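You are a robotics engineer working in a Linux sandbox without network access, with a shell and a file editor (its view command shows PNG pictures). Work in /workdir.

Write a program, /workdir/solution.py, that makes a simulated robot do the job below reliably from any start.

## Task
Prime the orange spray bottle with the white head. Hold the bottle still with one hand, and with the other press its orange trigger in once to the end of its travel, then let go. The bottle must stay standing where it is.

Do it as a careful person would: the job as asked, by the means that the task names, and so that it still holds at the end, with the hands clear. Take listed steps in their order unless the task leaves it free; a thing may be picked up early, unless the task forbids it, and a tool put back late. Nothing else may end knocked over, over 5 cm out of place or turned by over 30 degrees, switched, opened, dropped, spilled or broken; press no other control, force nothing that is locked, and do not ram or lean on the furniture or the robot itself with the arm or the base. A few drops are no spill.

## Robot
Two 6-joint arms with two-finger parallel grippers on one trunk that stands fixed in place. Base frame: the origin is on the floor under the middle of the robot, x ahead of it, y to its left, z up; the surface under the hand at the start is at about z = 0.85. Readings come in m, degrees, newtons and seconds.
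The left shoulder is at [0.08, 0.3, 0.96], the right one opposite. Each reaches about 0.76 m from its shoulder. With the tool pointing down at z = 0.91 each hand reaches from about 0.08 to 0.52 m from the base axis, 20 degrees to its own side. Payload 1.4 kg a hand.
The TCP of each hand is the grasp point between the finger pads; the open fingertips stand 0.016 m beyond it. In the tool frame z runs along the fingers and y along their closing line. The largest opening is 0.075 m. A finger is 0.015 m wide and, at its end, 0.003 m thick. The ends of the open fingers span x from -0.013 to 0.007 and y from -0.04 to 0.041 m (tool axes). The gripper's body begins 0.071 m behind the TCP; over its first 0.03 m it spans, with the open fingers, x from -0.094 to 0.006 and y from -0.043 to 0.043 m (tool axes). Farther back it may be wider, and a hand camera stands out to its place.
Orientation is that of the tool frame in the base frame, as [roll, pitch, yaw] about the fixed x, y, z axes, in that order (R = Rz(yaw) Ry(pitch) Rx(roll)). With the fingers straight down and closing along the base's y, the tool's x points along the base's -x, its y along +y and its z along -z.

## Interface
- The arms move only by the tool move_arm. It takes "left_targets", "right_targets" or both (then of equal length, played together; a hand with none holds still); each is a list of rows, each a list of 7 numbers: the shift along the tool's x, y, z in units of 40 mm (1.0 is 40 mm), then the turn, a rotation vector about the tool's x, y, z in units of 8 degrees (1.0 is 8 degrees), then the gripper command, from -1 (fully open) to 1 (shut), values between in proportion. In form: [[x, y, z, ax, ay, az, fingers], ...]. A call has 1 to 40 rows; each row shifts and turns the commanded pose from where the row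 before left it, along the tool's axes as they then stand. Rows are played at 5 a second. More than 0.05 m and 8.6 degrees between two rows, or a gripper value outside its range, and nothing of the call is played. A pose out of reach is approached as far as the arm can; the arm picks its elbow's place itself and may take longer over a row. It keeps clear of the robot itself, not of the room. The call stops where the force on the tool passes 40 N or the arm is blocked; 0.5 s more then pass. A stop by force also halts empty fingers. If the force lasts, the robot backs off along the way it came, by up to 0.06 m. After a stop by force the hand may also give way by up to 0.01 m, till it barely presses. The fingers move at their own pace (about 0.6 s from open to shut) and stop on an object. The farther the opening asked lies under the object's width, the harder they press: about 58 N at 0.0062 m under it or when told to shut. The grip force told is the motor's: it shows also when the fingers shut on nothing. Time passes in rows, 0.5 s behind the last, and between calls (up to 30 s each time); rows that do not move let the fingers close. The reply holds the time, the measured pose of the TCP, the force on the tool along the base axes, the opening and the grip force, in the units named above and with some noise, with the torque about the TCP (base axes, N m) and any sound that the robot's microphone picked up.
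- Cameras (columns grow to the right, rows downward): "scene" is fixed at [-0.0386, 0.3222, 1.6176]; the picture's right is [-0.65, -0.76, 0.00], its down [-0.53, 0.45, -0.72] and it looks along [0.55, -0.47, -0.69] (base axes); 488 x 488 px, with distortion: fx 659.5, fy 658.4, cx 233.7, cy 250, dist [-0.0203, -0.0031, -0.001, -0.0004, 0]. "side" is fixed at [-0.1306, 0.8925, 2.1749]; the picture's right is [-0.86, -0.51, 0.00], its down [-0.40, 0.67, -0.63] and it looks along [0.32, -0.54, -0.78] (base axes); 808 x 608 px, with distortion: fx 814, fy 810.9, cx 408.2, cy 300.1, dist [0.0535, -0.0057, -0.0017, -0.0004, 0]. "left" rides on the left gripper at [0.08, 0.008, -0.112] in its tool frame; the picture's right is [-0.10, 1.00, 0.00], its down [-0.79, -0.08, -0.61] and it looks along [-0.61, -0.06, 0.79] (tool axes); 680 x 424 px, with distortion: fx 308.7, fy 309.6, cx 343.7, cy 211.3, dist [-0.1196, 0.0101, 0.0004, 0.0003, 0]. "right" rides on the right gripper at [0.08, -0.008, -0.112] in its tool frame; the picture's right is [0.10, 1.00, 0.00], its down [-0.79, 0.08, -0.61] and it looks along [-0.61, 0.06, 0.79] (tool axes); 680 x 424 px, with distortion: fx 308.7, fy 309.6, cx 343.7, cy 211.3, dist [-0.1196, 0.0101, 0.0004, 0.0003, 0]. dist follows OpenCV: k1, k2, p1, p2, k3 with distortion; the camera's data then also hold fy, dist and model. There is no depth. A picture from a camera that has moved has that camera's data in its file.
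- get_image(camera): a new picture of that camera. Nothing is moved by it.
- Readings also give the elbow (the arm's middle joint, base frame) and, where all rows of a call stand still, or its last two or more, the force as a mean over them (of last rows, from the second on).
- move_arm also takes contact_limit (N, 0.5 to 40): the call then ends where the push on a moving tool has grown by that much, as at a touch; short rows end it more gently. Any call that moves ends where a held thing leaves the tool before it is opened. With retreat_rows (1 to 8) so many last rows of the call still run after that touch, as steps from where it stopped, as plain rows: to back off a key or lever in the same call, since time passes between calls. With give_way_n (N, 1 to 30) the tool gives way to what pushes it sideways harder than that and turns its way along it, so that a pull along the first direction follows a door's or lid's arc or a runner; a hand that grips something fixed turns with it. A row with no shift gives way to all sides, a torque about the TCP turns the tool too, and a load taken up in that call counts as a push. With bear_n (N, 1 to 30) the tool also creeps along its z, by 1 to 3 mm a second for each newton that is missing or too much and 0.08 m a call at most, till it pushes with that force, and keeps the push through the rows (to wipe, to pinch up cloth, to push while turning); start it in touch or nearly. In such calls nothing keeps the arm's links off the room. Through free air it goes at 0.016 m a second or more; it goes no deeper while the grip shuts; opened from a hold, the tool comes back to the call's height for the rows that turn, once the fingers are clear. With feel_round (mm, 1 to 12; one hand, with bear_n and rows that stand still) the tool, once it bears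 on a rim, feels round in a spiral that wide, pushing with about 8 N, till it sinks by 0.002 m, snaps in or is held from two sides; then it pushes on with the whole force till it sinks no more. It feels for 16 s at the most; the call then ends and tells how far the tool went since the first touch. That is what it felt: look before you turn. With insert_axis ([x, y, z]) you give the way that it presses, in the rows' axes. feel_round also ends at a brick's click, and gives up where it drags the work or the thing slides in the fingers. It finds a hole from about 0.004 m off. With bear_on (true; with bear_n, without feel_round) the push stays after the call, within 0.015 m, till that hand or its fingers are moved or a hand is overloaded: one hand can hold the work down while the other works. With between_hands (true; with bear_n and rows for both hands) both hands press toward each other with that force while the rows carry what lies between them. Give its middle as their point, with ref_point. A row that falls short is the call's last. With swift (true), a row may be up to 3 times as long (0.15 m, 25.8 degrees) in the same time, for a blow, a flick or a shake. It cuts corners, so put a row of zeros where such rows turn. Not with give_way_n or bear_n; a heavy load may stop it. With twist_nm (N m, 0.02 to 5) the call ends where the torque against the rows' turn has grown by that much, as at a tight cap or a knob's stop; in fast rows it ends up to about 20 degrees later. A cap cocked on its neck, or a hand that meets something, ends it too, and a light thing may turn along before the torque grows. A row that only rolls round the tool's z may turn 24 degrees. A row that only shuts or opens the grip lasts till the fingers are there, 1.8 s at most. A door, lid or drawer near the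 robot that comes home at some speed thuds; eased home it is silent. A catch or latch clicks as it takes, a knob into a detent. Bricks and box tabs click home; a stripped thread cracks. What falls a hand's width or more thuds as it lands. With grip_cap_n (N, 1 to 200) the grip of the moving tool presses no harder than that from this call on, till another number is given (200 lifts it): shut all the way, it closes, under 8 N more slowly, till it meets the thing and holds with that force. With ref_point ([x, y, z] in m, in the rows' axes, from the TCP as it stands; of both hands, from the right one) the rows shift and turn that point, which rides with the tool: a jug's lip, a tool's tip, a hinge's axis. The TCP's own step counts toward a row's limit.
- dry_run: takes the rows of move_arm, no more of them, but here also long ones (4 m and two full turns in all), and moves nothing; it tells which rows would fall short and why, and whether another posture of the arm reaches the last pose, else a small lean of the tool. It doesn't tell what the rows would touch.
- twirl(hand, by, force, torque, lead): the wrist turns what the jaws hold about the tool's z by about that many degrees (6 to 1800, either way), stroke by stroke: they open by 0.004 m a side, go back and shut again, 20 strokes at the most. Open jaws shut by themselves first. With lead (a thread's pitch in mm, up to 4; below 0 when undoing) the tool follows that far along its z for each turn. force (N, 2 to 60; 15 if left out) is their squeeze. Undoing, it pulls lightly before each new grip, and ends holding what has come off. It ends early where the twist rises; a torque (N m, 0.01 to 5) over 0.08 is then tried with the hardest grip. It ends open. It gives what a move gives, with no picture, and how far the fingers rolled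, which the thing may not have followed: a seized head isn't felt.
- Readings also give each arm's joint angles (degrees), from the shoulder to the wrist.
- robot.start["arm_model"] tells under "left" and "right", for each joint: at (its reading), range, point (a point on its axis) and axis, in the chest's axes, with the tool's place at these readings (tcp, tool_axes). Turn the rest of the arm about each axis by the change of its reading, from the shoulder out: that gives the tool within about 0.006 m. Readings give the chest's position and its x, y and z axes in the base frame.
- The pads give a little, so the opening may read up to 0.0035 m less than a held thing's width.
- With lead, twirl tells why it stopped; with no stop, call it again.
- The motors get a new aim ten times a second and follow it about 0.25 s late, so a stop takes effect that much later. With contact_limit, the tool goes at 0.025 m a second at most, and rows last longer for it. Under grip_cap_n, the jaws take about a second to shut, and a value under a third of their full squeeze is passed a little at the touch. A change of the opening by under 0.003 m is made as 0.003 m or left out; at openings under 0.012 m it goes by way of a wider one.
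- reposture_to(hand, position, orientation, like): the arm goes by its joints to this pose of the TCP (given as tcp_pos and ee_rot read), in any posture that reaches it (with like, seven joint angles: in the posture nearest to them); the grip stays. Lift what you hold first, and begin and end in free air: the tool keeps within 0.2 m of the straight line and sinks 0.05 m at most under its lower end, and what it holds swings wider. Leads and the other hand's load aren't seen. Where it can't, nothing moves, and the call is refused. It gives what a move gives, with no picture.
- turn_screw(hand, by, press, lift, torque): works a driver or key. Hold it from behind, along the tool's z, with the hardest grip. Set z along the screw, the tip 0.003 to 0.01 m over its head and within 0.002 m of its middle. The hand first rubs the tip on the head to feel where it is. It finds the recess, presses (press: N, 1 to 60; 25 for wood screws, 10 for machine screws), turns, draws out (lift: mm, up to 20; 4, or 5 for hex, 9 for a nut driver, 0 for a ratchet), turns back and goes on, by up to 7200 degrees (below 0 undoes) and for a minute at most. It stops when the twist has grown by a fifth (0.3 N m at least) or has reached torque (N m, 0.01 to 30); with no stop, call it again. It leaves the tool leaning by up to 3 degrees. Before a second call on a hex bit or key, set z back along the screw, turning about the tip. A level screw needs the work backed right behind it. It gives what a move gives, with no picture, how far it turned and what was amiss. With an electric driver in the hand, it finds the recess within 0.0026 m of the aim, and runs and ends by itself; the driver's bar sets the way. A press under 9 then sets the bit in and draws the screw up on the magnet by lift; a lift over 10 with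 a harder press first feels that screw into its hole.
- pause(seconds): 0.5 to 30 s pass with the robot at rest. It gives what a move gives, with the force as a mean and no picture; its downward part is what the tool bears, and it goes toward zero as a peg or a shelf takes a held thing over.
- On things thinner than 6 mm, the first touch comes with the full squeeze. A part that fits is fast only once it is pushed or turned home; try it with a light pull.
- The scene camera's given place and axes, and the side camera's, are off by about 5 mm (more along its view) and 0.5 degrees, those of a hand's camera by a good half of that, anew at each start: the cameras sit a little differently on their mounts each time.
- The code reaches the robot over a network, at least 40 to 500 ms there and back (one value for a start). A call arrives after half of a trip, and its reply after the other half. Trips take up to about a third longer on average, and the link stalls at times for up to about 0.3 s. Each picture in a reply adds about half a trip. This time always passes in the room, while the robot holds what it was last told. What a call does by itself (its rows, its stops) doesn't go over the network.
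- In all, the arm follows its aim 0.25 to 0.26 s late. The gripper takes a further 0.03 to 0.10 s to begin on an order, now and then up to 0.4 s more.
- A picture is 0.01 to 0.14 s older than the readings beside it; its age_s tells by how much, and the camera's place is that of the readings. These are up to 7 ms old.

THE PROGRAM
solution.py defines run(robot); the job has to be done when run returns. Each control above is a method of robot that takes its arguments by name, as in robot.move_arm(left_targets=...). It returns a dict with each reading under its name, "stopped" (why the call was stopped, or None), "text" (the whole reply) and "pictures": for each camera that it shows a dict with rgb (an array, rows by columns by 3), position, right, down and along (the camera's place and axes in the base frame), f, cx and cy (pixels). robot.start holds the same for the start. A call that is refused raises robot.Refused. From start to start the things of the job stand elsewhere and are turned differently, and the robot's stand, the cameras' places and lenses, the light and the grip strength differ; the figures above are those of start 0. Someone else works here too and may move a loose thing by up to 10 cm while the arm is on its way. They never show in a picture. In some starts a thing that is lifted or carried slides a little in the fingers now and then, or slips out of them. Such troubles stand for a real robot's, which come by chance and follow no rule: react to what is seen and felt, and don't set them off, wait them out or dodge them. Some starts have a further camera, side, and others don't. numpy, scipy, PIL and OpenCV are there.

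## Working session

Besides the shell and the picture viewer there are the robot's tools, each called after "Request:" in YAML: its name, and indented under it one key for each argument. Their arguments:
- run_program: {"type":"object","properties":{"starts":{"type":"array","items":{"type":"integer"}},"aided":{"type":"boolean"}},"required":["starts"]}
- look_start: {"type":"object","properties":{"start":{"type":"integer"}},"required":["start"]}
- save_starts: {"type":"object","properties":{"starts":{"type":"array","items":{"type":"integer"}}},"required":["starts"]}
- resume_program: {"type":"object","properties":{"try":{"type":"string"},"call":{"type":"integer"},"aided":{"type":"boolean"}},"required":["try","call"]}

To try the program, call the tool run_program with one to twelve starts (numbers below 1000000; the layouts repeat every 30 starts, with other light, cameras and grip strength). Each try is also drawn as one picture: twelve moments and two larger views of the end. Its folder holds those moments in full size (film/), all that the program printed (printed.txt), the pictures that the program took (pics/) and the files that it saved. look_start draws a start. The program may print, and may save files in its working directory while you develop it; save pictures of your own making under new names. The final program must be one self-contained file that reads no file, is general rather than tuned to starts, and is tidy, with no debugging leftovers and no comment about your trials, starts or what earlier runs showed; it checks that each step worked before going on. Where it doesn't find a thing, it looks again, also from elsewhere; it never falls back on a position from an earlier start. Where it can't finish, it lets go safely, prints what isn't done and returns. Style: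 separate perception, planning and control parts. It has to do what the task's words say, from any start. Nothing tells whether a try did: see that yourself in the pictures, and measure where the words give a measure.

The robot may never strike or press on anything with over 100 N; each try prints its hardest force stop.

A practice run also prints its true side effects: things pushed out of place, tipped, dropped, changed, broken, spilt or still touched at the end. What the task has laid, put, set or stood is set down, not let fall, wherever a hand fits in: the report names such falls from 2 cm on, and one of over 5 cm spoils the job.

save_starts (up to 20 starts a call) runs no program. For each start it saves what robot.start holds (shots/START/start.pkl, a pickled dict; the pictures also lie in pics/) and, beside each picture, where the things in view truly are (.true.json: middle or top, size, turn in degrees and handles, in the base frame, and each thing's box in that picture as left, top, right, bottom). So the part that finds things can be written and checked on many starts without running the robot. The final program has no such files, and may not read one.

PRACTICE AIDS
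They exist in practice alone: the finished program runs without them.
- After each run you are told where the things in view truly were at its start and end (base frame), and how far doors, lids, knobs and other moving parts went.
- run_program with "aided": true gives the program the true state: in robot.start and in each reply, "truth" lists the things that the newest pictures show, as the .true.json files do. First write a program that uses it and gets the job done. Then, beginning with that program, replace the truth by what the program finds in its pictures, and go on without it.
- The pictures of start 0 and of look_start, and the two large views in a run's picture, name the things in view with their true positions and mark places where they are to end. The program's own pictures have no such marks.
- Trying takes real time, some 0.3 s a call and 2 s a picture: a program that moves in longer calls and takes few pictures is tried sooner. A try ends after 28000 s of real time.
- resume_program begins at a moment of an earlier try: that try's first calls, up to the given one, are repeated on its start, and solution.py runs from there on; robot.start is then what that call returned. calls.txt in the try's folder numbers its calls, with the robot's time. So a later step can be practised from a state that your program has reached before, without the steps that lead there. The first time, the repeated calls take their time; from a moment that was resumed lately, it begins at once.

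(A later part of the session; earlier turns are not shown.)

Request:
run_program:
  starts: [4,5,6,7,8,9,10,11,12,13,14,15]
  aided: true

```text
start 4: the program ran to its end; ended at 207 s after 87 calls; force stops 0; side effects: none; picture: runs/009_start4/film.png
truly, at the start (base frame, m): bike degreaser bottle middle [0.495, -0.041, 0.962], turned -27.0 degrees; bike degreaser bottle trigger middle [0.468, -0.027, 1.03], turned to -0.0 degrees (shut 0.0, open 20.0); microfibre cloth middle [0.53, -0.512, 0.853], its own corners [[0.42, -0.417, 0.854], [0.435, -0.619, 0.853], [0.639, -0.607, 0.855], [0.626, -0.402, 0.856]], 100% lying open; nail brush middle [0.67, -0.37, 0.867], turned -5.0 degrees; wiring harness middle [0.695, 0.289, 0.857], turned 163.0 degrees; lock ring middle [0.7, -0.28, 0.9], turned -90.0 degrees; yellow harness brake connector middle [0.699, 0.239, 0.865], turned -60.0 degrees; yellow-ringed harness brake connector middle [0.707, 0.278, 0.864], turned -121.0 degrees; blue-ringed harness throttle connector middle [0.709, 0.253, 0.868], turned -80.0 degrees; green harness display connector middle [0.72, 0.251, 0.876], turned -59.0 degrees; harness branch middle [0.729, 0.299, 0.869]; harness branch middle [0.732, 0.294, 0.865]; harness branch middle [0.733, 0.297, 0.858]; harness branch middle [0.739, 0.29, 0.859]; harness cable middle [0.74, 0.269, 0.859]; harness main connector middle [0.744, 0.238, 0.856], turned 56.0 degrees
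truly, at the end (base frame, m): bike degreaser bottle middle [0.496, -0.04, 0.962], turned -27.0 degrees; bike degreaser bottle trigger middle [0.469, -0.026, 1.03], turned to -0.0 degrees (shut 0.0, open 20.0); microfibre cloth middle [0.53, -0.512, 0.853], its own corners [[0.42, -0.417, 0.854], [0.435, -0.619, 0.853], [0.639, -0.607, 0.855], [0.626, -0.402, 0.856]], 100% lying open; nail brush middle [0.67, -0.37, 0.867], turned -5.0 degrees; lock ring middle [0.7, -0.28, 0.9], turned -90.0 degrees; wiring harness middle [0.695, 0.289, 0.857], turned 163.0 degrees; yellow-ringed harness brake connector middle [0.707, 0.278, 0.864], turned -121.0 degrees; yellow harness brake connector middle [0.699, 0.239, 0.865], turned -60.0 degrees; blue-ringed harness throttle connector middle [0.709, 0.253, 0.868], turned -80.0 degrees; green harness display connector middle [0.72, 0.251, 0.876], turned -59.0 degrees; harness branch middle [0.729, 0.299, 0.869]; harness branch middle [0.732, 0.294, 0.865]; harness branch middle [0.733, 0.297, 0.858]
truly, parts that move: bike degreaser bottle trigger turns from 0 (shut) to 20 (open) degrees: -0 at the start, -0 to 20 on the way, -0 at the end; right brake handle turns from 0 (shut) to 22 (open) degrees: -0 at the start, -0 to -0 on the way, -0 at the end; left brake handle turns from 0 (shut) to 22 (open) degrees: -0 at the start, -0 to -0 on the way, -0 at the end; left barrel adjuster turns from 0 (shut) to 1800 (open) degrees: 0 at the start, 0 to 0 on the way, 0 at the end
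PLAN 0.25 squeezer right hd -92 p -0 r   0 at [ 15.7   3.5 146. ] | hold hd 180 p 40 r  -0 at [ 34.1   0.  217.1]
Backing off: the left hand is held up.
PLAN 0.26 squeezer left hd 104 p 20 r 180 at [ 14.6   5.4 163. ] | hold hd 180 p 10 r  -0 at [ 35.9   0.  213.4]
PLAN 0.31 squeezer right hd -86 p -0 r   0 at [ 15.3   5.1 144. ] | hold hd 180 p 10 r  -0 at [ 35.9   0.  213.4]
SHUT left 30 0.024 ; SHUT right 30 0.043 click; cpu 51, min support 0.76

start 5: the program ran to its end; ended at 127 s after 62 calls; force stops 0; side effects: none; picture: runs/009_start5/film.png
truly, at the start (base frame, m): bike degreaser bottle middle [0.434, 0.177, 0.962], turned -43.0 degrees; bike degreaser bottle trigger middle [0.411, 0.198, 1.03], turned to -0.0 degrees (shut 0.0, open 20.0); microfibre cloth middle [0.48, -0.512, 0.853], its own corners [[0.37, -0.417, 0.854], [0.385, -0.619, 0.853], [0.589, -0.607, 0.855], [0.576, -0.402, 0.856]], 100% lying open; nail brush middle [0.62, -0.37, 0.867], turned -5.0 degrees; wiring harness middle [0.645, 0.289, 0.857], turned 163.0 degrees; lock ring middle [0.65, -0.28, 0.9], turned -90.0 degrees; yellow harness brake connector middle [0.649, 0.239, 0.865], turned -60.0 degrees; yellow-ringed harness brake connector middle [0.657, 0.278, 0.864], turned -121.0 degrees; blue-ringed harness throttle connector middle [0.659, 0.253, 0.868], turned -80.0 degrees; green harness display connector middle [0.67, 0.251, 0.876], turned -59.0 degrees; harness branch middle [0.679, 0.299, 0.869]; harness branch middle [0.682, 0.294, 0.865]; harness branch middle [0.683, 0.297, 0.858]; harness branch middle [0.689, 0.29, 0.859]; harness cable middle [0.69, 0.269, 0.859]; harness main connector middle [0.694, 0.238, 0.856], turned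 56.0 degrees
truly, at the end (base frame, m): bike degreaser bottle middle [0.434, 0.177, 0.962], turned -43.0 degrees; bike degreaser bottle trigger middle [0.411, 0.198, 1.03], turned to -0.0 degrees (shut 0.0, open 20.0); microfibre cloth middle [0.48, -0.512, 0.853], its own corners [[0.37, -0.417, 0.854], [0.385, -0.619, 0.853], [0.589, -0.607, 0.855], [0.576, -0.402, 0.856]], 100% lying open; nail brush middle [0.62, -0.37, 0.867], turned -5.0 degrees; lock ring middle [0.65, -0.28, 0.9], turned -90.0 degrees; wiring harness middle [0.645, 0.289, 0.857], turned 163.0 degrees; yellow-ringed harness brake connector middle [0.657, 0.278, 0.864], turned -121.0 degrees; blue-ringed harness throttle connector middle [0.659, 0.253, 0.868], turned -80.0 degrees; yellow harness brake connector middle [0.649, 0.239, 0.865], turned -60.0 degrees; harness branch middle [0.679, 0.299, 0.869]; green harness display connector middle [0.67, 0.251, 0.876], turned -59.0 degrees; harness branch middle [0.682, 0.294, 0.865]; harness branch middle [0.683, 0.297, 0.858]; harness branch middle [0.689, 0.29, 0.859]; test lead plug middle [0.641, 0.616, 0.855], turned 96.0 degrees; harness cable middle [0.69, 0.269, 0.859]
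truly, parts that move: bike degreaser bottle trigger turns from 0 (shut) to 20 (open) degrees: -0 at the start, -0 to 20 on the way, -0 at the end; right brake handle turns from 0 (shut) to 22 (open) degrees: -0 at the start, -0 to -0 on the way, -0 at the end; left brake handle turns from 0 (shut) to 22 (open) degrees: -0 at the start, -0 to -0 on the way, -0 at the end
SHUT left 30 0.0239 ; SHUT right 30 0.0494 click; cpu 29, min support 0.75

start 6: the program ran to its end; ended at 114 s after 60 calls; force stops 0; side effects: none; picture: runs/009_start6/film.png
truly, at the start (base frame, m): bike degreaser bottle middle [0.45, 0.018, 0.962], turned -55.0 degrees; bike degreaser bottle trigger middle [0.433, 0.043, 1.03], turned to -0.0 degrees (shut 0.0, open 20.0); nail brush middle [0.62, -0.42, 0.867], turned -5.0 degrees; lock ring middle [0.65, -0.33, 0.9], turned -90.0 degrees; wiring harness middle [0.645, 0.239, 0.857], turned 163.0 degrees; yellow-ringed harness brake connector middle [0.657, 0.228, 0.864], turned -121.0 degrees; microfibre cloth middle [0.48, -0.562, 0.853], its own corners [[0.37, -0.467, 0.854], [0.385, -0.669, 0.853], [0.589, -0.657, 0.855], [0.576, -0.452, 0.856]], 100% lying open; yellow harness brake connector middle [0.649, 0.189, 0.865], turned -60.0 degrees; blue-ringed harness throttle connector middle [0.659, 0.203, 0.868], turned -80.0 degrees; harness branch middle [0.679, 0.249, 0.869]; green harness display connector middle [0.67, 0.201, 0.876], turned -59.0 degrees; harness branch middle [0.682, 0.244, 0.865]; harness branch middle [0.683, 0.247, 0.858]; harness branch middle [0.689, 0.24, 0.859]; harness cable middle [0.69, 0.219, 0.859]; harness main connector middle [0.694, 0.188, 0.856], turned 56.0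 degrees
truly, at the end (base frame, m): bike degreaser bottle middle [0.451, 0.018, 0.962], turned -55.0 degrees; bike degreaser bottle trigger middle [0.433, 0.043, 1.03], turned to -0.0 degrees (shut 0.0, open 20.0); microfibre cloth middle [0.48, -0.562, 0.853], its own corners [[0.37, -0.467, 0.854], [0.385, -0.669, 0.853], [0.589, -0.657, 0.855], [0.576, -0.452, 0.856]], 100% lying open; nail brush middle [0.62, -0.42, 0.867], turned -5.0 degrees; lock ring middle [0.65, -0.33, 0.9], turned -90.0 degrees; wiring harness middle [0.645, 0.239, 0.857], turned 163.0 degrees; yellow-ringed harness brake connector middle [0.657, 0.228, 0.864], turned -121.0 degrees; blue-ringed harness throttle connector middle [0.659, 0.203, 0.868], turned -80.0 degrees; yellow harness brake connector middle [0.649, 0.189, 0.865], turned -60.0 degrees; harness branch middle [0.679, 0.249, 0.869]; green harness display connector middle [0.67, 0.201, 0.876], turned -59.0 degrees; harness branch middle [0.682, 0.244, 0.865]; harness branch middle [0.683, 0.247, 0.858]; harness branch middle [0.689, 0.24, 0.859]; test lead plug middle [0.641, 0.566, 0.855], turned 96.0 degrees; harness cable middle [0.69, 0.219, 0.859]
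truly, parts that move: bike degreaser bottle trigger turns from 0 (shut) to 20 (open) degrees: -0 at the start, -0 to 20 on the way, -0 at the end; right brake handle turns from 0 (shut) to 22 (open) degrees: -0 at the start, -0 to -0 on the way, -0 at the end; left brake handle turns from 0 (shut) to 22 (open) degrees: -0 at the start, -0 to -0 on the way, -0 at the end; right barrel adjuster turns from 0 (shut) to 1800 (open) degrees: 0 at the start, 0 to 0 on the way, 0 at the end; left barrel adjuster turns from 0 (shut) to 1800 (open) degrees: 0 at the start, 0 to 0 on the way, 0 at the end
SHUT left 30 0.0239 ; SHUT right 30 0.05 click; cpu 30, min support 0.81

start 7: the program ran to its end; ended at 100 s after 53 calls; force stops 0; side effects: none; picture: runs/009_start7/film.png
truly, at the start (base frame, m): bike degreaser bottle middle [0.506, -0.003, 0.962], turned 55.0 degrees; bike degreaser bottle trigger middle [0.488, -0.028, 1.03], turned to -0.0 degrees (shut 0.0, open 20.0); lock ring middle [0.6, -0.33, 0.9], turned -90.0 degrees; wiring harness middle [0.595, 0.239, 0.857], turned 163.0 degrees; nail brush middle [0.57, -0.42, 0.867], turned -5.0 degrees; yellow-ringed harness brake connector middle [0.607, 0.228, 0.864], turned -121.0 degrees; yellow harness brake connector middle [0.599, 0.189, 0.865], turned -60.0 degrees; blue-ringed harness throttle connector middle [0.609, 0.203, 0.868], turned -80.0 degrees; harness branch middle [0.629, 0.249, 0.869]; green harness display connector middle [0.62, 0.201, 0.876], turned -59.0 degrees; harness branch middle [0.632, 0.244, 0.865]; harness branch middle [0.633, 0.247, 0.858]; harness branch middle [0.639, 0.24, 0.859]; harness cable middle [0.64, 0.219, 0.859]; microfibre cloth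 middle [0.43, -0.562, 0.853], its own corners [[0.32, -0.467, 0.854], [0.335, -0.669, 0.853], [0.539, -0.657, 0.855], [0.526, -0.452, 0.856]], 100% lying open; harness main connector middle [0.644, 0.188, 0.856], turned 56.0 degrees
truly, at the end (base frame, m): bike degreaser bottle middle [0.507, -0.002, 0.962], turned 55.0 degrees; bike degreaser bottle trigger middle [0.489, -0.027, 1.03], turned to -0.0 degrees (shut 0.0, open 20.0); lock ring middle [0.6, -0.33, 0.9], turned -90.0 degrees; nail brush middle [0.57, -0.42, 0.867], turned -5.0 degrees; microfibre cloth middle [0.43, -0.562, 0.853], its own corners [[0.32, -0.467, 0.854], [0.335, -0.669, 0.853], [0.539, -0.657, 0.855], [0.526, -0.452, 0.856]], 100% lying open; wiring harness middle [0.595, 0.239, 0.857], turned 163.0 degrees; yellow-ringed harness brake connector middle [0.607, 0.228, 0.864], turned -121.0 degrees; harness branch middle [0.629, 0.249, 0.869]; blue-ringed harness throttle connector middle [0.609, 0.203, 0.868], turned -80.0 degrees; yellow harness brake connector middle [0.599, 0.189, 0.865], turned -60.0 degrees; green harness display connector middle [0.62, 0.201, 0.876], turned -59.0 degrees; harness branch middle [0.632, 0.244, 0.865]; harness branch middle [0.633, 0.247, 0.858]; harness branch middle [0.639, 0.24, 0.859]; harness cable middle [0.64, 0.219, 0.859]; test lead plug middle [0.591, 0.566, 0.855], turned 96.0 degrees
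truly, parts that move: bike degreaser bottle trigger turns from 0 (shut) to 20 (open) degrees: -0 at the start, -0 to 20 on the way, -0 at the end; right brake handle turns from 0 (shut) to 22 (open) degrees: -0 at the start, -0 to -0 on the way, -0 at the end; left brake handle turns from 0 (shut) to 22 (open) degrees: -0 at the start, -0 to -0 on the way, -0 at the end; left barrel adjuster turns from 0 (shut) to 1800 (open) degrees: 0 at the start, 0 to 0 on the way, 0 at the end
SHUT right 30 0.024 ; SHUT left 30 0.0508 click; cpu 30, min support 0.77

start 8: the program ran to its end; ended at 105 s after 58 calls; force stops 0; side effects: none; picture: runs/009_start8/film.png
truly, at the start (base frame, m): bike degreaser bottle middle [0.464, 0.056, 0.962], turned -132.0 degrees; bike degreaser bottle trigger middle [0.484, 0.079, 1.03], turned to -0.0 degrees (shut 0.0, open 20.0); nail brush middle [0.62, -0.42, 0.867], turned -5.0 degrees; lock ring middle [0.65, -0.33, 0.9], turned -90.0 degrees; wiring harness middle [0.645, 0.239, 0.857], turned 163.0 degrees; yellow-ringed harness brake connector middle [0.657, 0.228, 0.864], turned -121.0 degrees; microfibre cloth middle [0.48, -0.562, 0.853], its own corners [[0.37, -0.467, 0.854], [0.385, -0.669, 0.853], [0.589, -0.657, 0.855], [0.576, -0.452, 0.856]], 100% lying open; yellow harness brake connector middle [0.649, 0.189, 0.865], turned -60.0 degrees; blue-ringed harness throttle connector middle [0.659, 0.203, 0.868], turned -80.0 degrees; harness branch middle [0.679, 0.249, 0.869]; green harness display connector middle [0.67, 0.201, 0.876], turned -59.0 degrees; harness branch middle [0.682, 0.244, 0.865]; harness branch middle [0.683, 0.247, 0.858]; harness branch middle [0.689, 0.24,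 0.859]; harness cable middle [0.69, 0.219, 0.859]; harness main connector middle [0.694, 0.188, 0.856], turned 56.0 degrees
truly, at the end (base frame, m): bike degreaser bottle middle [0.464, 0.056, 0.962], turned -132.0 degrees; bike degreaser bottle trigger middle [0.485, 0.079, 1.03], turned to -0.0 degrees (shut 0.0, open 20.0); microfibre cloth middle [0.48, -0.562, 0.853], its own corners [[0.37, -0.467, 0.854], [0.385, -0.669, 0.853], [0.589, -0.657, 0.855], [0.576, -0.452, 0.856]], 100% lying open; nail brush middle [0.62, -0.42, 0.867], turned -5.0 degrees; lock ring middle [0.65, -0.33, 0.9], turned -90.0 degrees; wiring harness middle [0.645, 0.239, 0.857], turned 163.0 degrees; yellow-ringed harness brake connector middle [0.657, 0.228, 0.864], turned -121.0 degrees; blue-ringed harness throttle connector middle [0.659, 0.203, 0.868], turned -80.0 degrees; yellow harness brake connector middle [0.649, 0.189, 0.865], turned -60.0 degrees; harness branch middle [0.679, 0.249, 0.869]; green harness display connector middle [0.67, 0.201, 0.876], turned -59.0 degrees; harness branch middle [0.682, 0.244, 0.865]; harness branch middle [0.683, 0.247, 0.858]; harness branch middle [0.689, 0.24, 0.859]; test lead plug middle [0.641, 0.566, 0.855], turned 96.0 degrees; harness cable middle [0.69, 0.219, 0.859]
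truly, parts that move: bike degreaser bottle trigger turns from 0 (shut) to 20 (open) degrees: -0 at the start, -0 to 20 on the way, -0 at the end; right brake handle turns from 0 (shut) to 22 (open) degrees: -0 at the start, -0 to -0 on the way, -0 at the end; right barrel adjuster turns from 0 (shut) to 1800 (open) degrees: 0 at the start, 0 to 0 on the way, 0 at the end; left brake handle turns from 0 (shut) to 22 (open) degrees: -0 at the start, -0 to -0 on the way, -0 at the end
SHUT right 30 0.0239 ; SHUT left 30 0.0503 click; cpu 27, min support 0.91

start 9: the program ran to its end; ended at 119 s after 56 calls; force stops 0; side effects: none; picture: runs/009_start9/film.png
truly, at the start (base frame, m): bike degreaser bottle middle [0.521, 0.144, 0.962], turned -44.0 degrees; bike degreaser bottle trigger middle [0.499, 0.165, 1.03], turned to -0.0 degrees (shut 0.0, open 20.0); microfibre cloth middle [0.48, -0.512, 0.853], its own corners [[0.37, -0.417, 0.854], [0.385, -0.619, 0.853], [0.589, -0.607, 0.855], [0.576, -0.402, 0.856]], 100% lying open; nail brush middle [0.62, -0.37, 0.867], turned -5.0 degrees; lock ring middle [0.65, -0.28, 0.9], turned -90.0 degrees; yellow harness brake connector middle [0.649, 0.239, 0.865], turned -60.0 degrees; yellow-ringed harness brake connector middle [0.657, 0.278, 0.864], turned -121.0 degrees; blue-ringed harness throttle connector middle [0.659, 0.253, 0.868], turned -80.0 degrees; green harness display connector middle [0.67, 0.251, 0.876], turned -59.0 degrees; harness branch middle [0.679, 0.299, 0.869]; harness branch middle [0.682, 0.294, 0.865]; harness branch middle [0.683, 0.297, 0.858]; harness branch middle [0.689, 0.29, 0.859]; harness cable middle [0.69, 0.269, 0.859]; harness main connector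 middle [0.694, 0.238, 0.856], turned 56.0 degrees; right brake handle middle [0.713, 0.156, 0.862], turned to -0.0 degrees (shut 0.0, open 22.0)
truly, at the end (base frame, m): bike degreaser bottle middle [0.521, 0.143, 0.962], turned -44.0 degrees; bike degreaser bottle trigger middle [0.499, 0.165, 1.03], turned to -0.0 degrees (shut 0.0, open 20.0); microfibre cloth middle [0.48, -0.512, 0.853], its own corners [[0.37, -0.417, 0.854], [0.385, -0.619, 0.853], [0.589, -0.607, 0.855], [0.576, -0.402, 0.856]], 100% lying open; nail brush middle [0.62, -0.37, 0.867], turned -5.0 degrees; lock ring middle [0.65, -0.28, 0.9], turned -90.0 degrees; yellow-ringed harness brake connector middle [0.657, 0.278, 0.864], turned -121.0 degrees; yellow harness brake connector middle [0.649, 0.239, 0.865], turned -60.0 degrees; blue-ringed harness throttle connector middle [0.659, 0.253, 0.868], turned -80.0 degrees; green harness display connector middle [0.67, 0.251, 0.876], turned -59.0 degrees; harness branch middle [0.679, 0.299, 0.869]; harness branch middle [0.682, 0.294, 0.865]; harness branch middle [0.683, 0.297, 0.858]; harness branch middle [0.689, 0.29, 0.859]; harness cable middle [0.69, 0.269, 0.859]; harness main connector middle [0.694, 0.238, 0.856], turned 56.0 degrees; test lead plug middle [0.641, 0.616, 0.855], turned 96.0 degrees
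truly, parts that move: bike degreaser bottle trigger turns from 0 (shut) to 20 (open) degrees: -0 at the start, -0 to 20 on the way, -0 at the end; right brake handle turns from 0 (shut) to 22 (open) degrees: -0 at the start, -0 to -0 on the way, -0 at the end; left brake handle turns from 0 (shut) to 22 (open) degrees: -0 at the start, -0 to -0 on the way, -0 at the end
SHUT left 30 0.0239 ; SHUT right 30 0.0505 click; cpu 29, min support 0.76

start 10: the program ran to its end; ended at 129 s after 69 calls; force stops 0; side effects: none; picture: runs/009_start10/film.png
truly, at the start (base frame, m): bike degreaser bottle middle [0.609, 0.034, 0.962], turned 69.0 degrees; bike degreaser bottle trigger middle [0.598, 0.005, 1.03], turned to -0.0 degrees (shut 0.0, open 20.0); microfibre cloth middle [0.53, -0.512, 0.853], its own corners [[0.42, -0.417, 0.854], [0.435, -0.619, 0.853], [0.639, -0.607, 0.855], [0.626, -0.402, 0.856]], 100% lying open; nail brush middle [0.67, -0.37, 0.867], turned -5.0 degrees; wiring harness middle [0.695, 0.289, 0.857], turned 163.0 degrees; lock ring middle [0.7, -0.28, 0.9], turned -90.0 degrees; yellow harness brake connector middle [0.699, 0.239, 0.865], turned -60.0 degrees; yellow-ringed harness brake connector middle [0.707, 0.278, 0.864], turned -121.0 degrees; blue-ringed harness throttle connector middle [0.709, 0.253, 0.868], turned -80.0 degrees; green harness display connector middle [0.72, 0.251, 0.876], turned -59.0 degrees; harness branch middle [0.729, 0.299, 0.869]; harness branch middle [0.732, 0.294, 0.865]; harness branch middle [0.733, 0.297, 0.858]; harness branch middle [0.739, 0.29, 0.859]; harness cable middle [0.74, 0.269, 0.859]; harness main connector middle [0.744, 0.238, 0.856], turned 56.0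 degrees
truly, at the end (base frame, m): bike degreaser bottle middle [0.607, 0.033, 0.962], turned 68.0 degrees; bike degreaser bottle trigger middle [0.596, 0.004, 1.03], turned to -0.0 degrees (shut 0.0, open 20.0); microfibre cloth middle [0.53, -0.512, 0.853], its own corners [[0.42, -0.417, 0.854], [0.435, -0.619, 0.853], [0.639, -0.607, 0.855], [0.626, -0.402, 0.856]], 100% lying open; nail brush middle [0.67, -0.37, 0.867], turned -5.0 degrees; lock ring middle [0.7, -0.28, 0.9], turned -90.0 degrees; wiring harness middle [0.695, 0.289, 0.857], turned 163.0 degrees; yellow-ringed harness brake connector middle [0.707, 0.278, 0.864], turned -121.0 degrees; yellow harness brake connector middle [0.699, 0.239, 0.865], turned -60.0 degrees; blue-ringed harness throttle connector middle [0.709, 0.253, 0.868], turned -80.0 degrees; green harness display connector middle [0.72, 0.251, 0.876], turned -59.0 degrees; harness branch middle [0.729, 0.299, 0.869]; harness branch middle [0.732, 0.294, 0.865]; harness branch middle [0.733, 0.297, 0.858]; harness branch middle [0.739, 0.29, 0.859]
truly, parts that move: bike degreaser bottle trigger turns from 0 (shut) to 20 (open) degrees: -0 at the start, -0 to 20 on the way, -0 at the end; right brake handle turns from 0 (shut) to 22 (open) degrees: -0 at the start, -0 to -0 on the way, -0 at the end; left brake handle turns from 0 (shut) to 22 (open) degrees: -0 at the start, -0 to -0 on the way, -0 at the end; left barrel adjuster turns from 0 (shut) to 1800 (open) degrees: 0 at the start, 0 to 0 on the way, 0 at the end
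SHUT right 30 0.0241 ; SHUT left 30 0.0496 click; cpu 37, min support 0.65

start 11: the program ran to its end; ended at 102 s after 53 calls; force stops 0; side effects: none; picture: runs/009_start11/film.png
truly, at the start (base frame, m): bike degreaser bottle middle [0.622, -0.061, 0.962], turned 90.0 degrees; bike degreaser bottle trigger middle [0.622, -0.092, 1.03], turned to -0.0 degrees (shut 0.0, open 20.0); microfibre cloth middle [0.53, -0.512, 0.853], its own corners [[0.42, -0.417, 0.854], [0.435, -0.619, 0.853], [0.639, -0.607, 0.855], [0.626, -0.402, 0.856]], 100% lying open; nail brush middle [0.67, -0.37, 0.867], turned -5.0 degrees; wiring harness middle [0.695, 0.289, 0.857], turned 163.0 degrees; lock ring middle [0.7, -0.28, 0.9], turned -90.0 degrees; yellow harness brake connector middle [0.699, 0.239, 0.865], turned -60.0 degrees; yellow-ringed harness brake connector middle [0.707, 0.278, 0.864], turned -121.0 degrees; blue-ringed harness throttle connector middle [0.709, 0.253, 0.868], turned -80.0 degrees; green harness display connector middle [0.72, 0.251, 0.876], turned -59.0 degrees; harness branch middle [0.729, 0.299, 0.869]; harness branch middle [0.732, 0.294, 0.865]; harness branch middle [0.733, 0.297, 0.858]; harness branch middle [0.739, 0.29, 0.859]; harness cable middle [0.74, 0.269, 0.859]; harness main connector middle [0.744, 0.238, 0.856], turned 56.0 degrees
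truly, at the end (base frame, m): bike degreaser bottle middle [0.624, -0.061, 0.962], turned 95.0 degrees; bike degreaser bottle trigger middle [0.626, -0.091, 1.03], turned to -0.0 degrees (shut 0.0, open 20.0); microfibre cloth middle [0.53, -0.512, 0.853], its own corners [[0.42, -0.417, 0.854], [0.435, -0.619, 0.853], [0.639, -0.607, 0.855], [0.626, -0.402, 0.856]], 100% lying open; nail brush middle [0.67, -0.37, 0.867], turned -5.0 degrees; lock ring middle [0.7, -0.28, 0.9], turned -90.0 degrees; wiring harness middle [0.695, 0.289, 0.857], turned 163.0 degrees; yellow-ringed harness brake connector middle [0.707, 0.278, 0.864], turned -121.0 degrees; yellow harness brake connector middle [0.699, 0.239, 0.865], turned -60.0 degrees; blue-ringed harness throttle connector middle [0.709, 0.253, 0.868], turned -80.0 degrees; green harness display connector middle [0.72, 0.251, 0.876], turned -59.0 degrees; harness branch middle [0.729, 0.299, 0.869]; harness branch middle [0.732, 0.294, 0.865]; harness branch middle [0.733, 0.297, 0.858]; harness branch middle [0.739, 0.29, 0.859]; harness cable middle [0.74, 0.269, 0.859]
truly, parts that move: bike degreaser bottle trigger turns from 0 (shut) to 20 (open) degrees: -0 at the start, -0 to 20 on the way, -0 at the end; left brake handle turns from 0 (shut) to 22 (open) degrees: -0 at the start, -0 to -0 on the way, -0 at the end; right brake handle turns from 0 (shut) to 22 (open) degrees: -0 at the start, -0 to -0 on the way, -0 at the end
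SHUT left 30 0.0242 ; SHUT right 30 0.0512 click; cpu 26, min support 0.71

start 12: the program ran to its end; ended at 138 s after 60 calls; force stops 0; side effects: none; picture: runs/009_start12/film.png
truly, at the start (base frame, m): bike degreaser bottle middle [0.435, 0.191, 0.962], turned -61.0 degrees; bike degreaser bottle trigger middle [0.42, 0.218, 1.03], turned to -0.0 degrees (shut 0.0, open 20.0); microfibre cloth middle [0.48, -0.462, 0.853], its own corners [[0.37, -0.367, 0.854], [0.385, -0.569, 0.853], [0.589, -0.557, 0.855], [0.576, -0.352, 0.856]], 100% lying open; nail brush middle [0.62, -0.32, 0.867], turned -5.0 degrees; yellow harness brake connector middle [0.649, 0.289, 0.865], turned -60.0 degrees; wiring harness middle [0.645, 0.339, 0.857], turned 163.0 degrees; yellow-ringed harness brake connector middle [0.657, 0.328, 0.864], turned -121.0 degrees; lock ring middle [0.65, -0.23, 0.9], turned -90.0 degrees; green harness display connector middle [0.67, 0.301, 0.876], turned -59.0 degrees; harness branch middle [0.679, 0.349, 0.869]; harness branch middle [0.682, 0.344, 0.865]; harness branch middle [0.683, 0.347, 0.858]; harness cable middle [0.69, 0.319, 0.859]; harness branch middle [0.689, 0.34, 0.859]; harness main connector middle [0.694, 0.288, 0.856], turned 56.0 degrees; right brake handle middle [0.713, 0.206, 0.862], turned to -0.0 degrees (shut 0.0, open 22.0)
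truly, at the end (base frame, m): bike degreaser bottle middle [0.434, 0.191, 0.962], turned -61.0 degrees; bike degreaser bottle trigger middle [0.42, 0.218, 1.03], turned to -0.0 degrees (shut 0.0, open 20.0); microfibre cloth middle [0.48, -0.462, 0.853], its own corners [[0.37, -0.367, 0.854], [0.385, -0.569, 0.853], [0.589, -0.557, 0.855], [0.576, -0.352, 0.856]], 100% lying open; nail brush middle [0.62, -0.32, 0.867], turned -5.0 degrees; lock ring middle [0.65, -0.23, 0.9], turned -90.0 degrees; wiring harness middle [0.645, 0.339, 0.857], turned 163.0 degrees; yellow-ringed harness brake connector middle [0.657, 0.328, 0.864], turned -121.0 degrees; yellow harness brake connector middle [0.649, 0.289, 0.865], turned -60.0 degrees; green harness display connector middle [0.67, 0.301, 0.876], turned -59.0 degrees; sponge middle [0.58, -0.63, 0.866]; harness branch middle [0.679, 0.349, 0.869]; harness branch middle [0.682, 0.344, 0.865]; harness branch middle [0.683, 0.347, 0.858]; harness branch middle [0.689, 0.34, 0.859]; harness cable middle [0.69, 0.319, 0.859]; charging plug middle [0.73, -0.453, 0.856], turned 97.0 degrees
truly, parts that move: bike degreaser bottle trigger turns from 0 (shut) to 20 (open) degrees: -0 at the start, -0 to 20 on the way, -0 at the end; right brake handle turns from 0 (shut) to 22 (open) degrees: -0 at the start, -0 to -0 on the way, -0 at the end; left brake handle turns from 0 (shut) to 22 (open) degrees: -0 at the start, -0 to -0 on the way, -0 at the end
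SHUT left 30 0.0238 ; SHUT right 30 0.0513 click; cpu 29, min support 0.75

start 13: the program ran to its end; ended at 106 s after 52 calls; force stops 0; side effects: none; picture: runs/009_start13/film.png
truly, at the start (base frame, m): bike degreaser bottle middle [0.575, 0.137, 0.962], turned 52.0 degrees; bike degreaser bottle trigger middle [0.556, 0.113, 1.03], turned to -0.0 degrees (shut 0.0, open 20.0); microfibre cloth middle [0.53, -0.512, 0.853], its own corners [[0.42, -0.417, 0.854], [0.435, -0.619, 0.853], [0.639, -0.607, 0.855], [0.626, -0.402, 0.856]], 100% lying open; nail brush middle [0.67, -0.37, 0.867], turned -5.0 degrees; wiring harness middle [0.695, 0.289, 0.857], turned 163.0 degrees; lock ring middle [0.7, -0.28, 0.9], turned -90.0 degrees; yellow harness brake connector middle [0.699, 0.239, 0.865], turned -60.0 degrees; yellow-ringed harness brake connector middle [0.707, 0.278, 0.864], turned -121.0 degrees; blue-ringed harness throttle connector middle [0.709, 0.253, 0.868], turned -80.0 degrees; green harness display connector middle [0.72, 0.251, 0.876], turned -59.0 degrees; harness branch middle [0.729, 0.299, 0.869]; harness branch middle [0.732, 0.294, 0.865]; harness branch middle [0.733, 0.297, 0.858]; harness branch middle [0.739, 0.29, 0.859]; harness cable middle [0.74, 0.269, 0.859]; harness main connector middle [0.744, 0.238, 0.856], turned 56.0 degrees
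truly, at the end (base frame, m): bike degreaser bottle middle [0.575, 0.138, 0.962], turned 52.0 degrees; bike degreaser bottle trigger middle [0.556, 0.113, 1.03], turned to -0.0 degrees (shut 0.0, open 20.0); microfibre cloth middle [0.53, -0.512, 0.853], its own corners [[0.42, -0.417, 0.854], [0.435, -0.619, 0.853], [0.639, -0.607, 0.855], [0.626, -0.402, 0.856]], 100% lying open; nail brush middle [0.67, -0.37, 0.867], turned -5.0 degrees; lock ring middle [0.7, -0.28, 0.9], turned -90.0 degrees; wiring harness middle [0.695, 0.289, 0.857], turned 163.0 degrees; yellow-ringed harness brake connector middle [0.707, 0.278, 0.864], turned -121.0 degrees; yellow harness brake connector middle [0.699, 0.239, 0.865], turned -60.0 degrees; blue-ringed harness throttle connector middle [0.709, 0.253, 0.868], turned -80.0 degrees; green harness display connector middle [0.72, 0.251, 0.876], turned -59.0 degrees; harness branch middle [0.729, 0.299, 0.869]; harness branch middle [0.732, 0.294, 0.865]; harness branch middle [0.733, 0.297, 0.858]; harness branch middle [0.739, 0.29, 0.859]; harness cable middle [0.74, 0.269, 0.859]
truly, parts that move: bike degreaser bottle trigger turns from 0 (shut) to 20 (open) degrees: -0 at the start, -0 to 20 on the way, -0 at the end; right brake handle turns from 0 (shut) to 22 (open) degrees: -0 at the start, -0 to -0 on the way, -0 at the end; left brake handle turns from 0 (shut) to 22 (open) degrees: -0 at the start, -0 to -0 on the way, -0 at the end
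SHUT right 30 0.0238 ; SHUT left 30 0.0504 click; cpu 33, min support 0.74

start 14: the program ran to its end; ended at 114 s after 37 calls; force stops 0; side effects: none; picture: runs/009_start14/film.png
truly, at the start (base frame, m): bike degreaser bottle middle [0.621, 0.189, 0.962], turned -121.0 degrees; bike degreaser bottle trigger middle [0.637, 0.215, 1.03], turned to -0.0 degrees (shut 0.0, open 20.0); microfibre cloth middle [0.53, -0.462, 0.853], its own corners [[0.42, -0.367, 0.854], [0.435, -0.569, 0.853], [0.639, -0.557, 0.855], [0.626, -0.352, 0.856]], 100% lying open; nail brush middle [0.67, -0.32, 0.867], turned -5.0 degrees; yellow harness brake connector middle [0.699, 0.289, 0.865], turned -60.0 degrees; wiring harness middle [0.695, 0.339, 0.857], turned 163.0 degrees; yellow-ringed harness brake connector middle [0.707, 0.328, 0.864], turned -121.0 degrees; blue-ringed harness throttle connector middle [0.709, 0.303, 0.868], turned -80.0 degrees; lock ring middle [0.7, -0.23, 0.9], turned -90.0 degrees; green harness display connector middle [0.72, 0.301, 0.876], turned -59.0 degrees; harness branch middle [0.729, 0.349, 0.869]; harness branch middle [0.732, 0.344, 0.865]; harness branch middle [0.733, 0.347, 0.858]; harness cable middle [0.74, 0.319, 0.859]; harness branch middle [0.739, 0.34, 0.859]; harness main connector middle [0.744, 0.288, 0.856], turned 56.0 degrees
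truly, at the end (base frame, m): bike degreaser bottle middle [0.621, 0.189, 0.962], turned -121.0 degrees; bike degreaser bottle trigger middle [0.637, 0.215, 1.03], turned to -0.0 degrees (shut 0.0, open 20.0); yellow harness brake connector middle [0.699, 0.289, 0.865], turned -60.0 degrees; blue-ringed harness throttle connector middle [0.709, 0.303, 0.868], turned -80.0 degrees; yellow-ringed harness brake connector middle [0.707, 0.328, 0.864], turned -121.0 degrees; wiring harness middle [0.695, 0.339, 0.857], turned 163.0 degrees; green harness display connector middle [0.72, 0.301, 0.876], turned -59.0 degrees; harness branch middle [0.729, 0.349, 0.869]; harness branch middle [0.732, 0.344, 0.865]; harness branch middle [0.733, 0.347, 0.858]; harness branch middle [0.739, 0.34, 0.859]; harness cable middle [0.74, 0.319, 0.859]; harness main connector middle [0.744, 0.288, 0.856], turned 56.0 degrees; right brake handle middle [0.763, 0.206, 0.862], turned to -0.0 degrees (shut 0.0, open 22.0); right barrel adjuster middle [0.828, 0.278, 0.865], turned to 0.0 degrees (shut 0.0, open 1800.0); right brake lever middle [0.825, 0.23, 0.865], turned -90.0 degrees
truly, parts that move: bike degreaser bottle trigger turns from 0 (shut) to 20 (open) degrees: -0 at the start, -0 to -0 on the way, -0 at the end; right brake handle turns from 0 (shut) to 22 (open) degrees: -0 at the start, -0 to -0 on the way, -0 at the end; right barrel adjuster turns from 0 (shut) to 1800 (open) degrees: 0 at the start, 0 to 0 on the way, 0 at the end
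Backing off: the right hand does not see the bottle where it was.
PLAN 0.23 squeezer left hd-110 p  7 r   0 at [ 16.6   1.3 146.7] | hold hd   0 p -0 r   0 at [-22.   0. 207.]
Backing off: the right hand does not see the bottle where it was.
PLAN 0.23 squeezer left hd-110 p  7 r   0 at [ 16.6   1.3 146.7] | hold hd   0 p -0 r   0 at [-22.   0. 207.]
Backing off: the right hand does not see the bottle where it was.
PLAN 0.23 squeezer left hd-110 p  7 r   0 at [ 16.6   1.3 146.7] | hold hd   0 p -0 r   0 at [-22.   0. 207.]
Backing off: the right hand does not see the bottle where it was.
PLAN 0.23 squeezer left hd-110 p  7 r   0 at [ 16.6   1.3 146.7] | hold hd   0 p -0 r   0 at [-22.   0. 207.]
Backing off: the right hand does not see the bottle where it was.
PLAN 0.23 squeezer left hd-110 p  7 r   0 at [ 16.6   1.3 146.7] | hold hd   0 p -0 r   0 at [-22.   0. 207.]
Backing off: the right hand does not see the bottle where it was.
Traceback (most recent call last):
  File "solution.py", line 1096, in run
    try: _run(rec)
         ~~~~^^^^^
  File "solution.py", line 1043, in run
    Job(robot).prime()
    ~~~~~~~~~~~~~~~~^^
  File "solution.py", line 1035, in prime
    raise Impossible("every attempt has failed")
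<run_path>.Impossible: every attempt has failed
Traceback (most recent call last):
  File "solution.py", line 1096, in run
    try: _run(rec)
         ~~~~^^^^^
  File "solution.py", line 1043, in run
    Job(robot).prime()
    ~~~~~~~~~~~~~~~~^^
  File "solution.py", line 1035, in prime
    raise Impossible("every attempt has failed")
<run_path>.Impossible: every attempt has failed

cpu 50, min support 0.96

start 15: the program ran to its end; ended at 106 s after 57 calls; force stops 0; side effects: none; picture: runs/009_start15/film.png
truly, at the start (base frame, m): bike degreaser bottle middle [0.58, 0.082, 0.962], turned -49.0 degrees; bike degreaser bottle trigger middle [0.56, 0.106, 1.03], turned to -0.0 degrees (shut 0.0, open 20.0); nail brush middle [0.62, -0.42, 0.867], turned -5.0 degrees; lock ring middle [0.65, -0.33, 0.9], turned -90.0 degrees; wiring harness middle [0.645, 0.239, 0.857], turned 163.0 degrees; microfibre cloth middle [0.48, -0.562, 0.853], its own corners [[0.37, -0.467, 0.854], [0.385, -0.669, 0.853], [0.589, -0.657, 0.855], [0.576, -0.452, 0.856]], 100% lying open; yellow harness brake connector middle [0.649, 0.189, 0.865], turned -60.0 degrees; harness cable middle [0.69, 0.219, 0.859]; harness main connector middle [0.694, 0.188, 0.856], turned 56.0 degrees; test lead plug middle [0.641, 0.566, 0.855], turned 96.0 degrees; right brake handle middle [0.713, 0.106, 0.862], turned to -0.0 degrees (shut 0.0, open 22.0); right barrel adjuster middle [0.778, 0.178, 0.865], turned to 0.0 degrees (shut 0.0, open 1800.0); right brake plug middle [0.768, 0.134, 0.854], turned -17.0 degrees; chainring middle [0.797, 0.39, 0.86], turned 95.0 degrees; right brake lever middle [0.775, 0.13, 0.865], turned -90.0 degrees; charging plug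 middle [0.73, -0.553, 0.856], turned 97.0 degrees
truly, at the end (base frame, m): bike degreaser bottle middle [0.581, 0.082, 0.962], turned -49.0 degrees; bike degreaser bottle trigger middle [0.561, 0.105, 1.03], turned to -0.0 degrees (shut 0.0, open 20.0); microfibre cloth middle [0.48, -0.562, 0.853], its own corners [[0.37, -0.467, 0.854], [0.385, -0.669, 0.853], [0.589, -0.657, 0.855], [0.576, -0.452, 0.856]], 100% lying open; nail brush middle [0.62, -0.42, 0.867], turned -5.0 degrees; lock ring middle [0.65, -0.33, 0.9], turned -90.0 degrees; wiring harness middle [0.645, 0.239, 0.857], turned 163.0 degrees; yellow harness brake connector middle [0.649, 0.189, 0.865], turned -60.0 degrees; test lead plug middle [0.641, 0.566, 0.855], turned 96.0 degrees; harness cable middle [0.69, 0.219, 0.859]; harness main connector middle [0.694, 0.188, 0.856], turned 56.0 degrees
truly, parts that move: bike degreaser bottle trigger turns from 0 (shut) to 20 (open) degrees: -0 at the start, -0 to 20 on the way, -0 at the end; right brake handle turns from 0 (shut) to 22 (open) degrees: -0 at the start, -0 to -0 on the way, -0 at the end; right barrel adjuster turns from 0 (shut) to 1800 (open) degrees: 0 at the start, 0 to 0 on the way, 0 at the end; left brake handle turns from 0 (shut) to 22 (open) degrees: -0 at the start, -0 to -0 on the way, -0 at the end; left barrel adjuster turns from 0 (shut) to 1800 (open) degrees: 0 at the start, 0 to 0 on the way, 0 at the end
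SHUT left 30 0.0239 ; SHUT right 30 0.0499 click; cpu 29, min support 0.78
```

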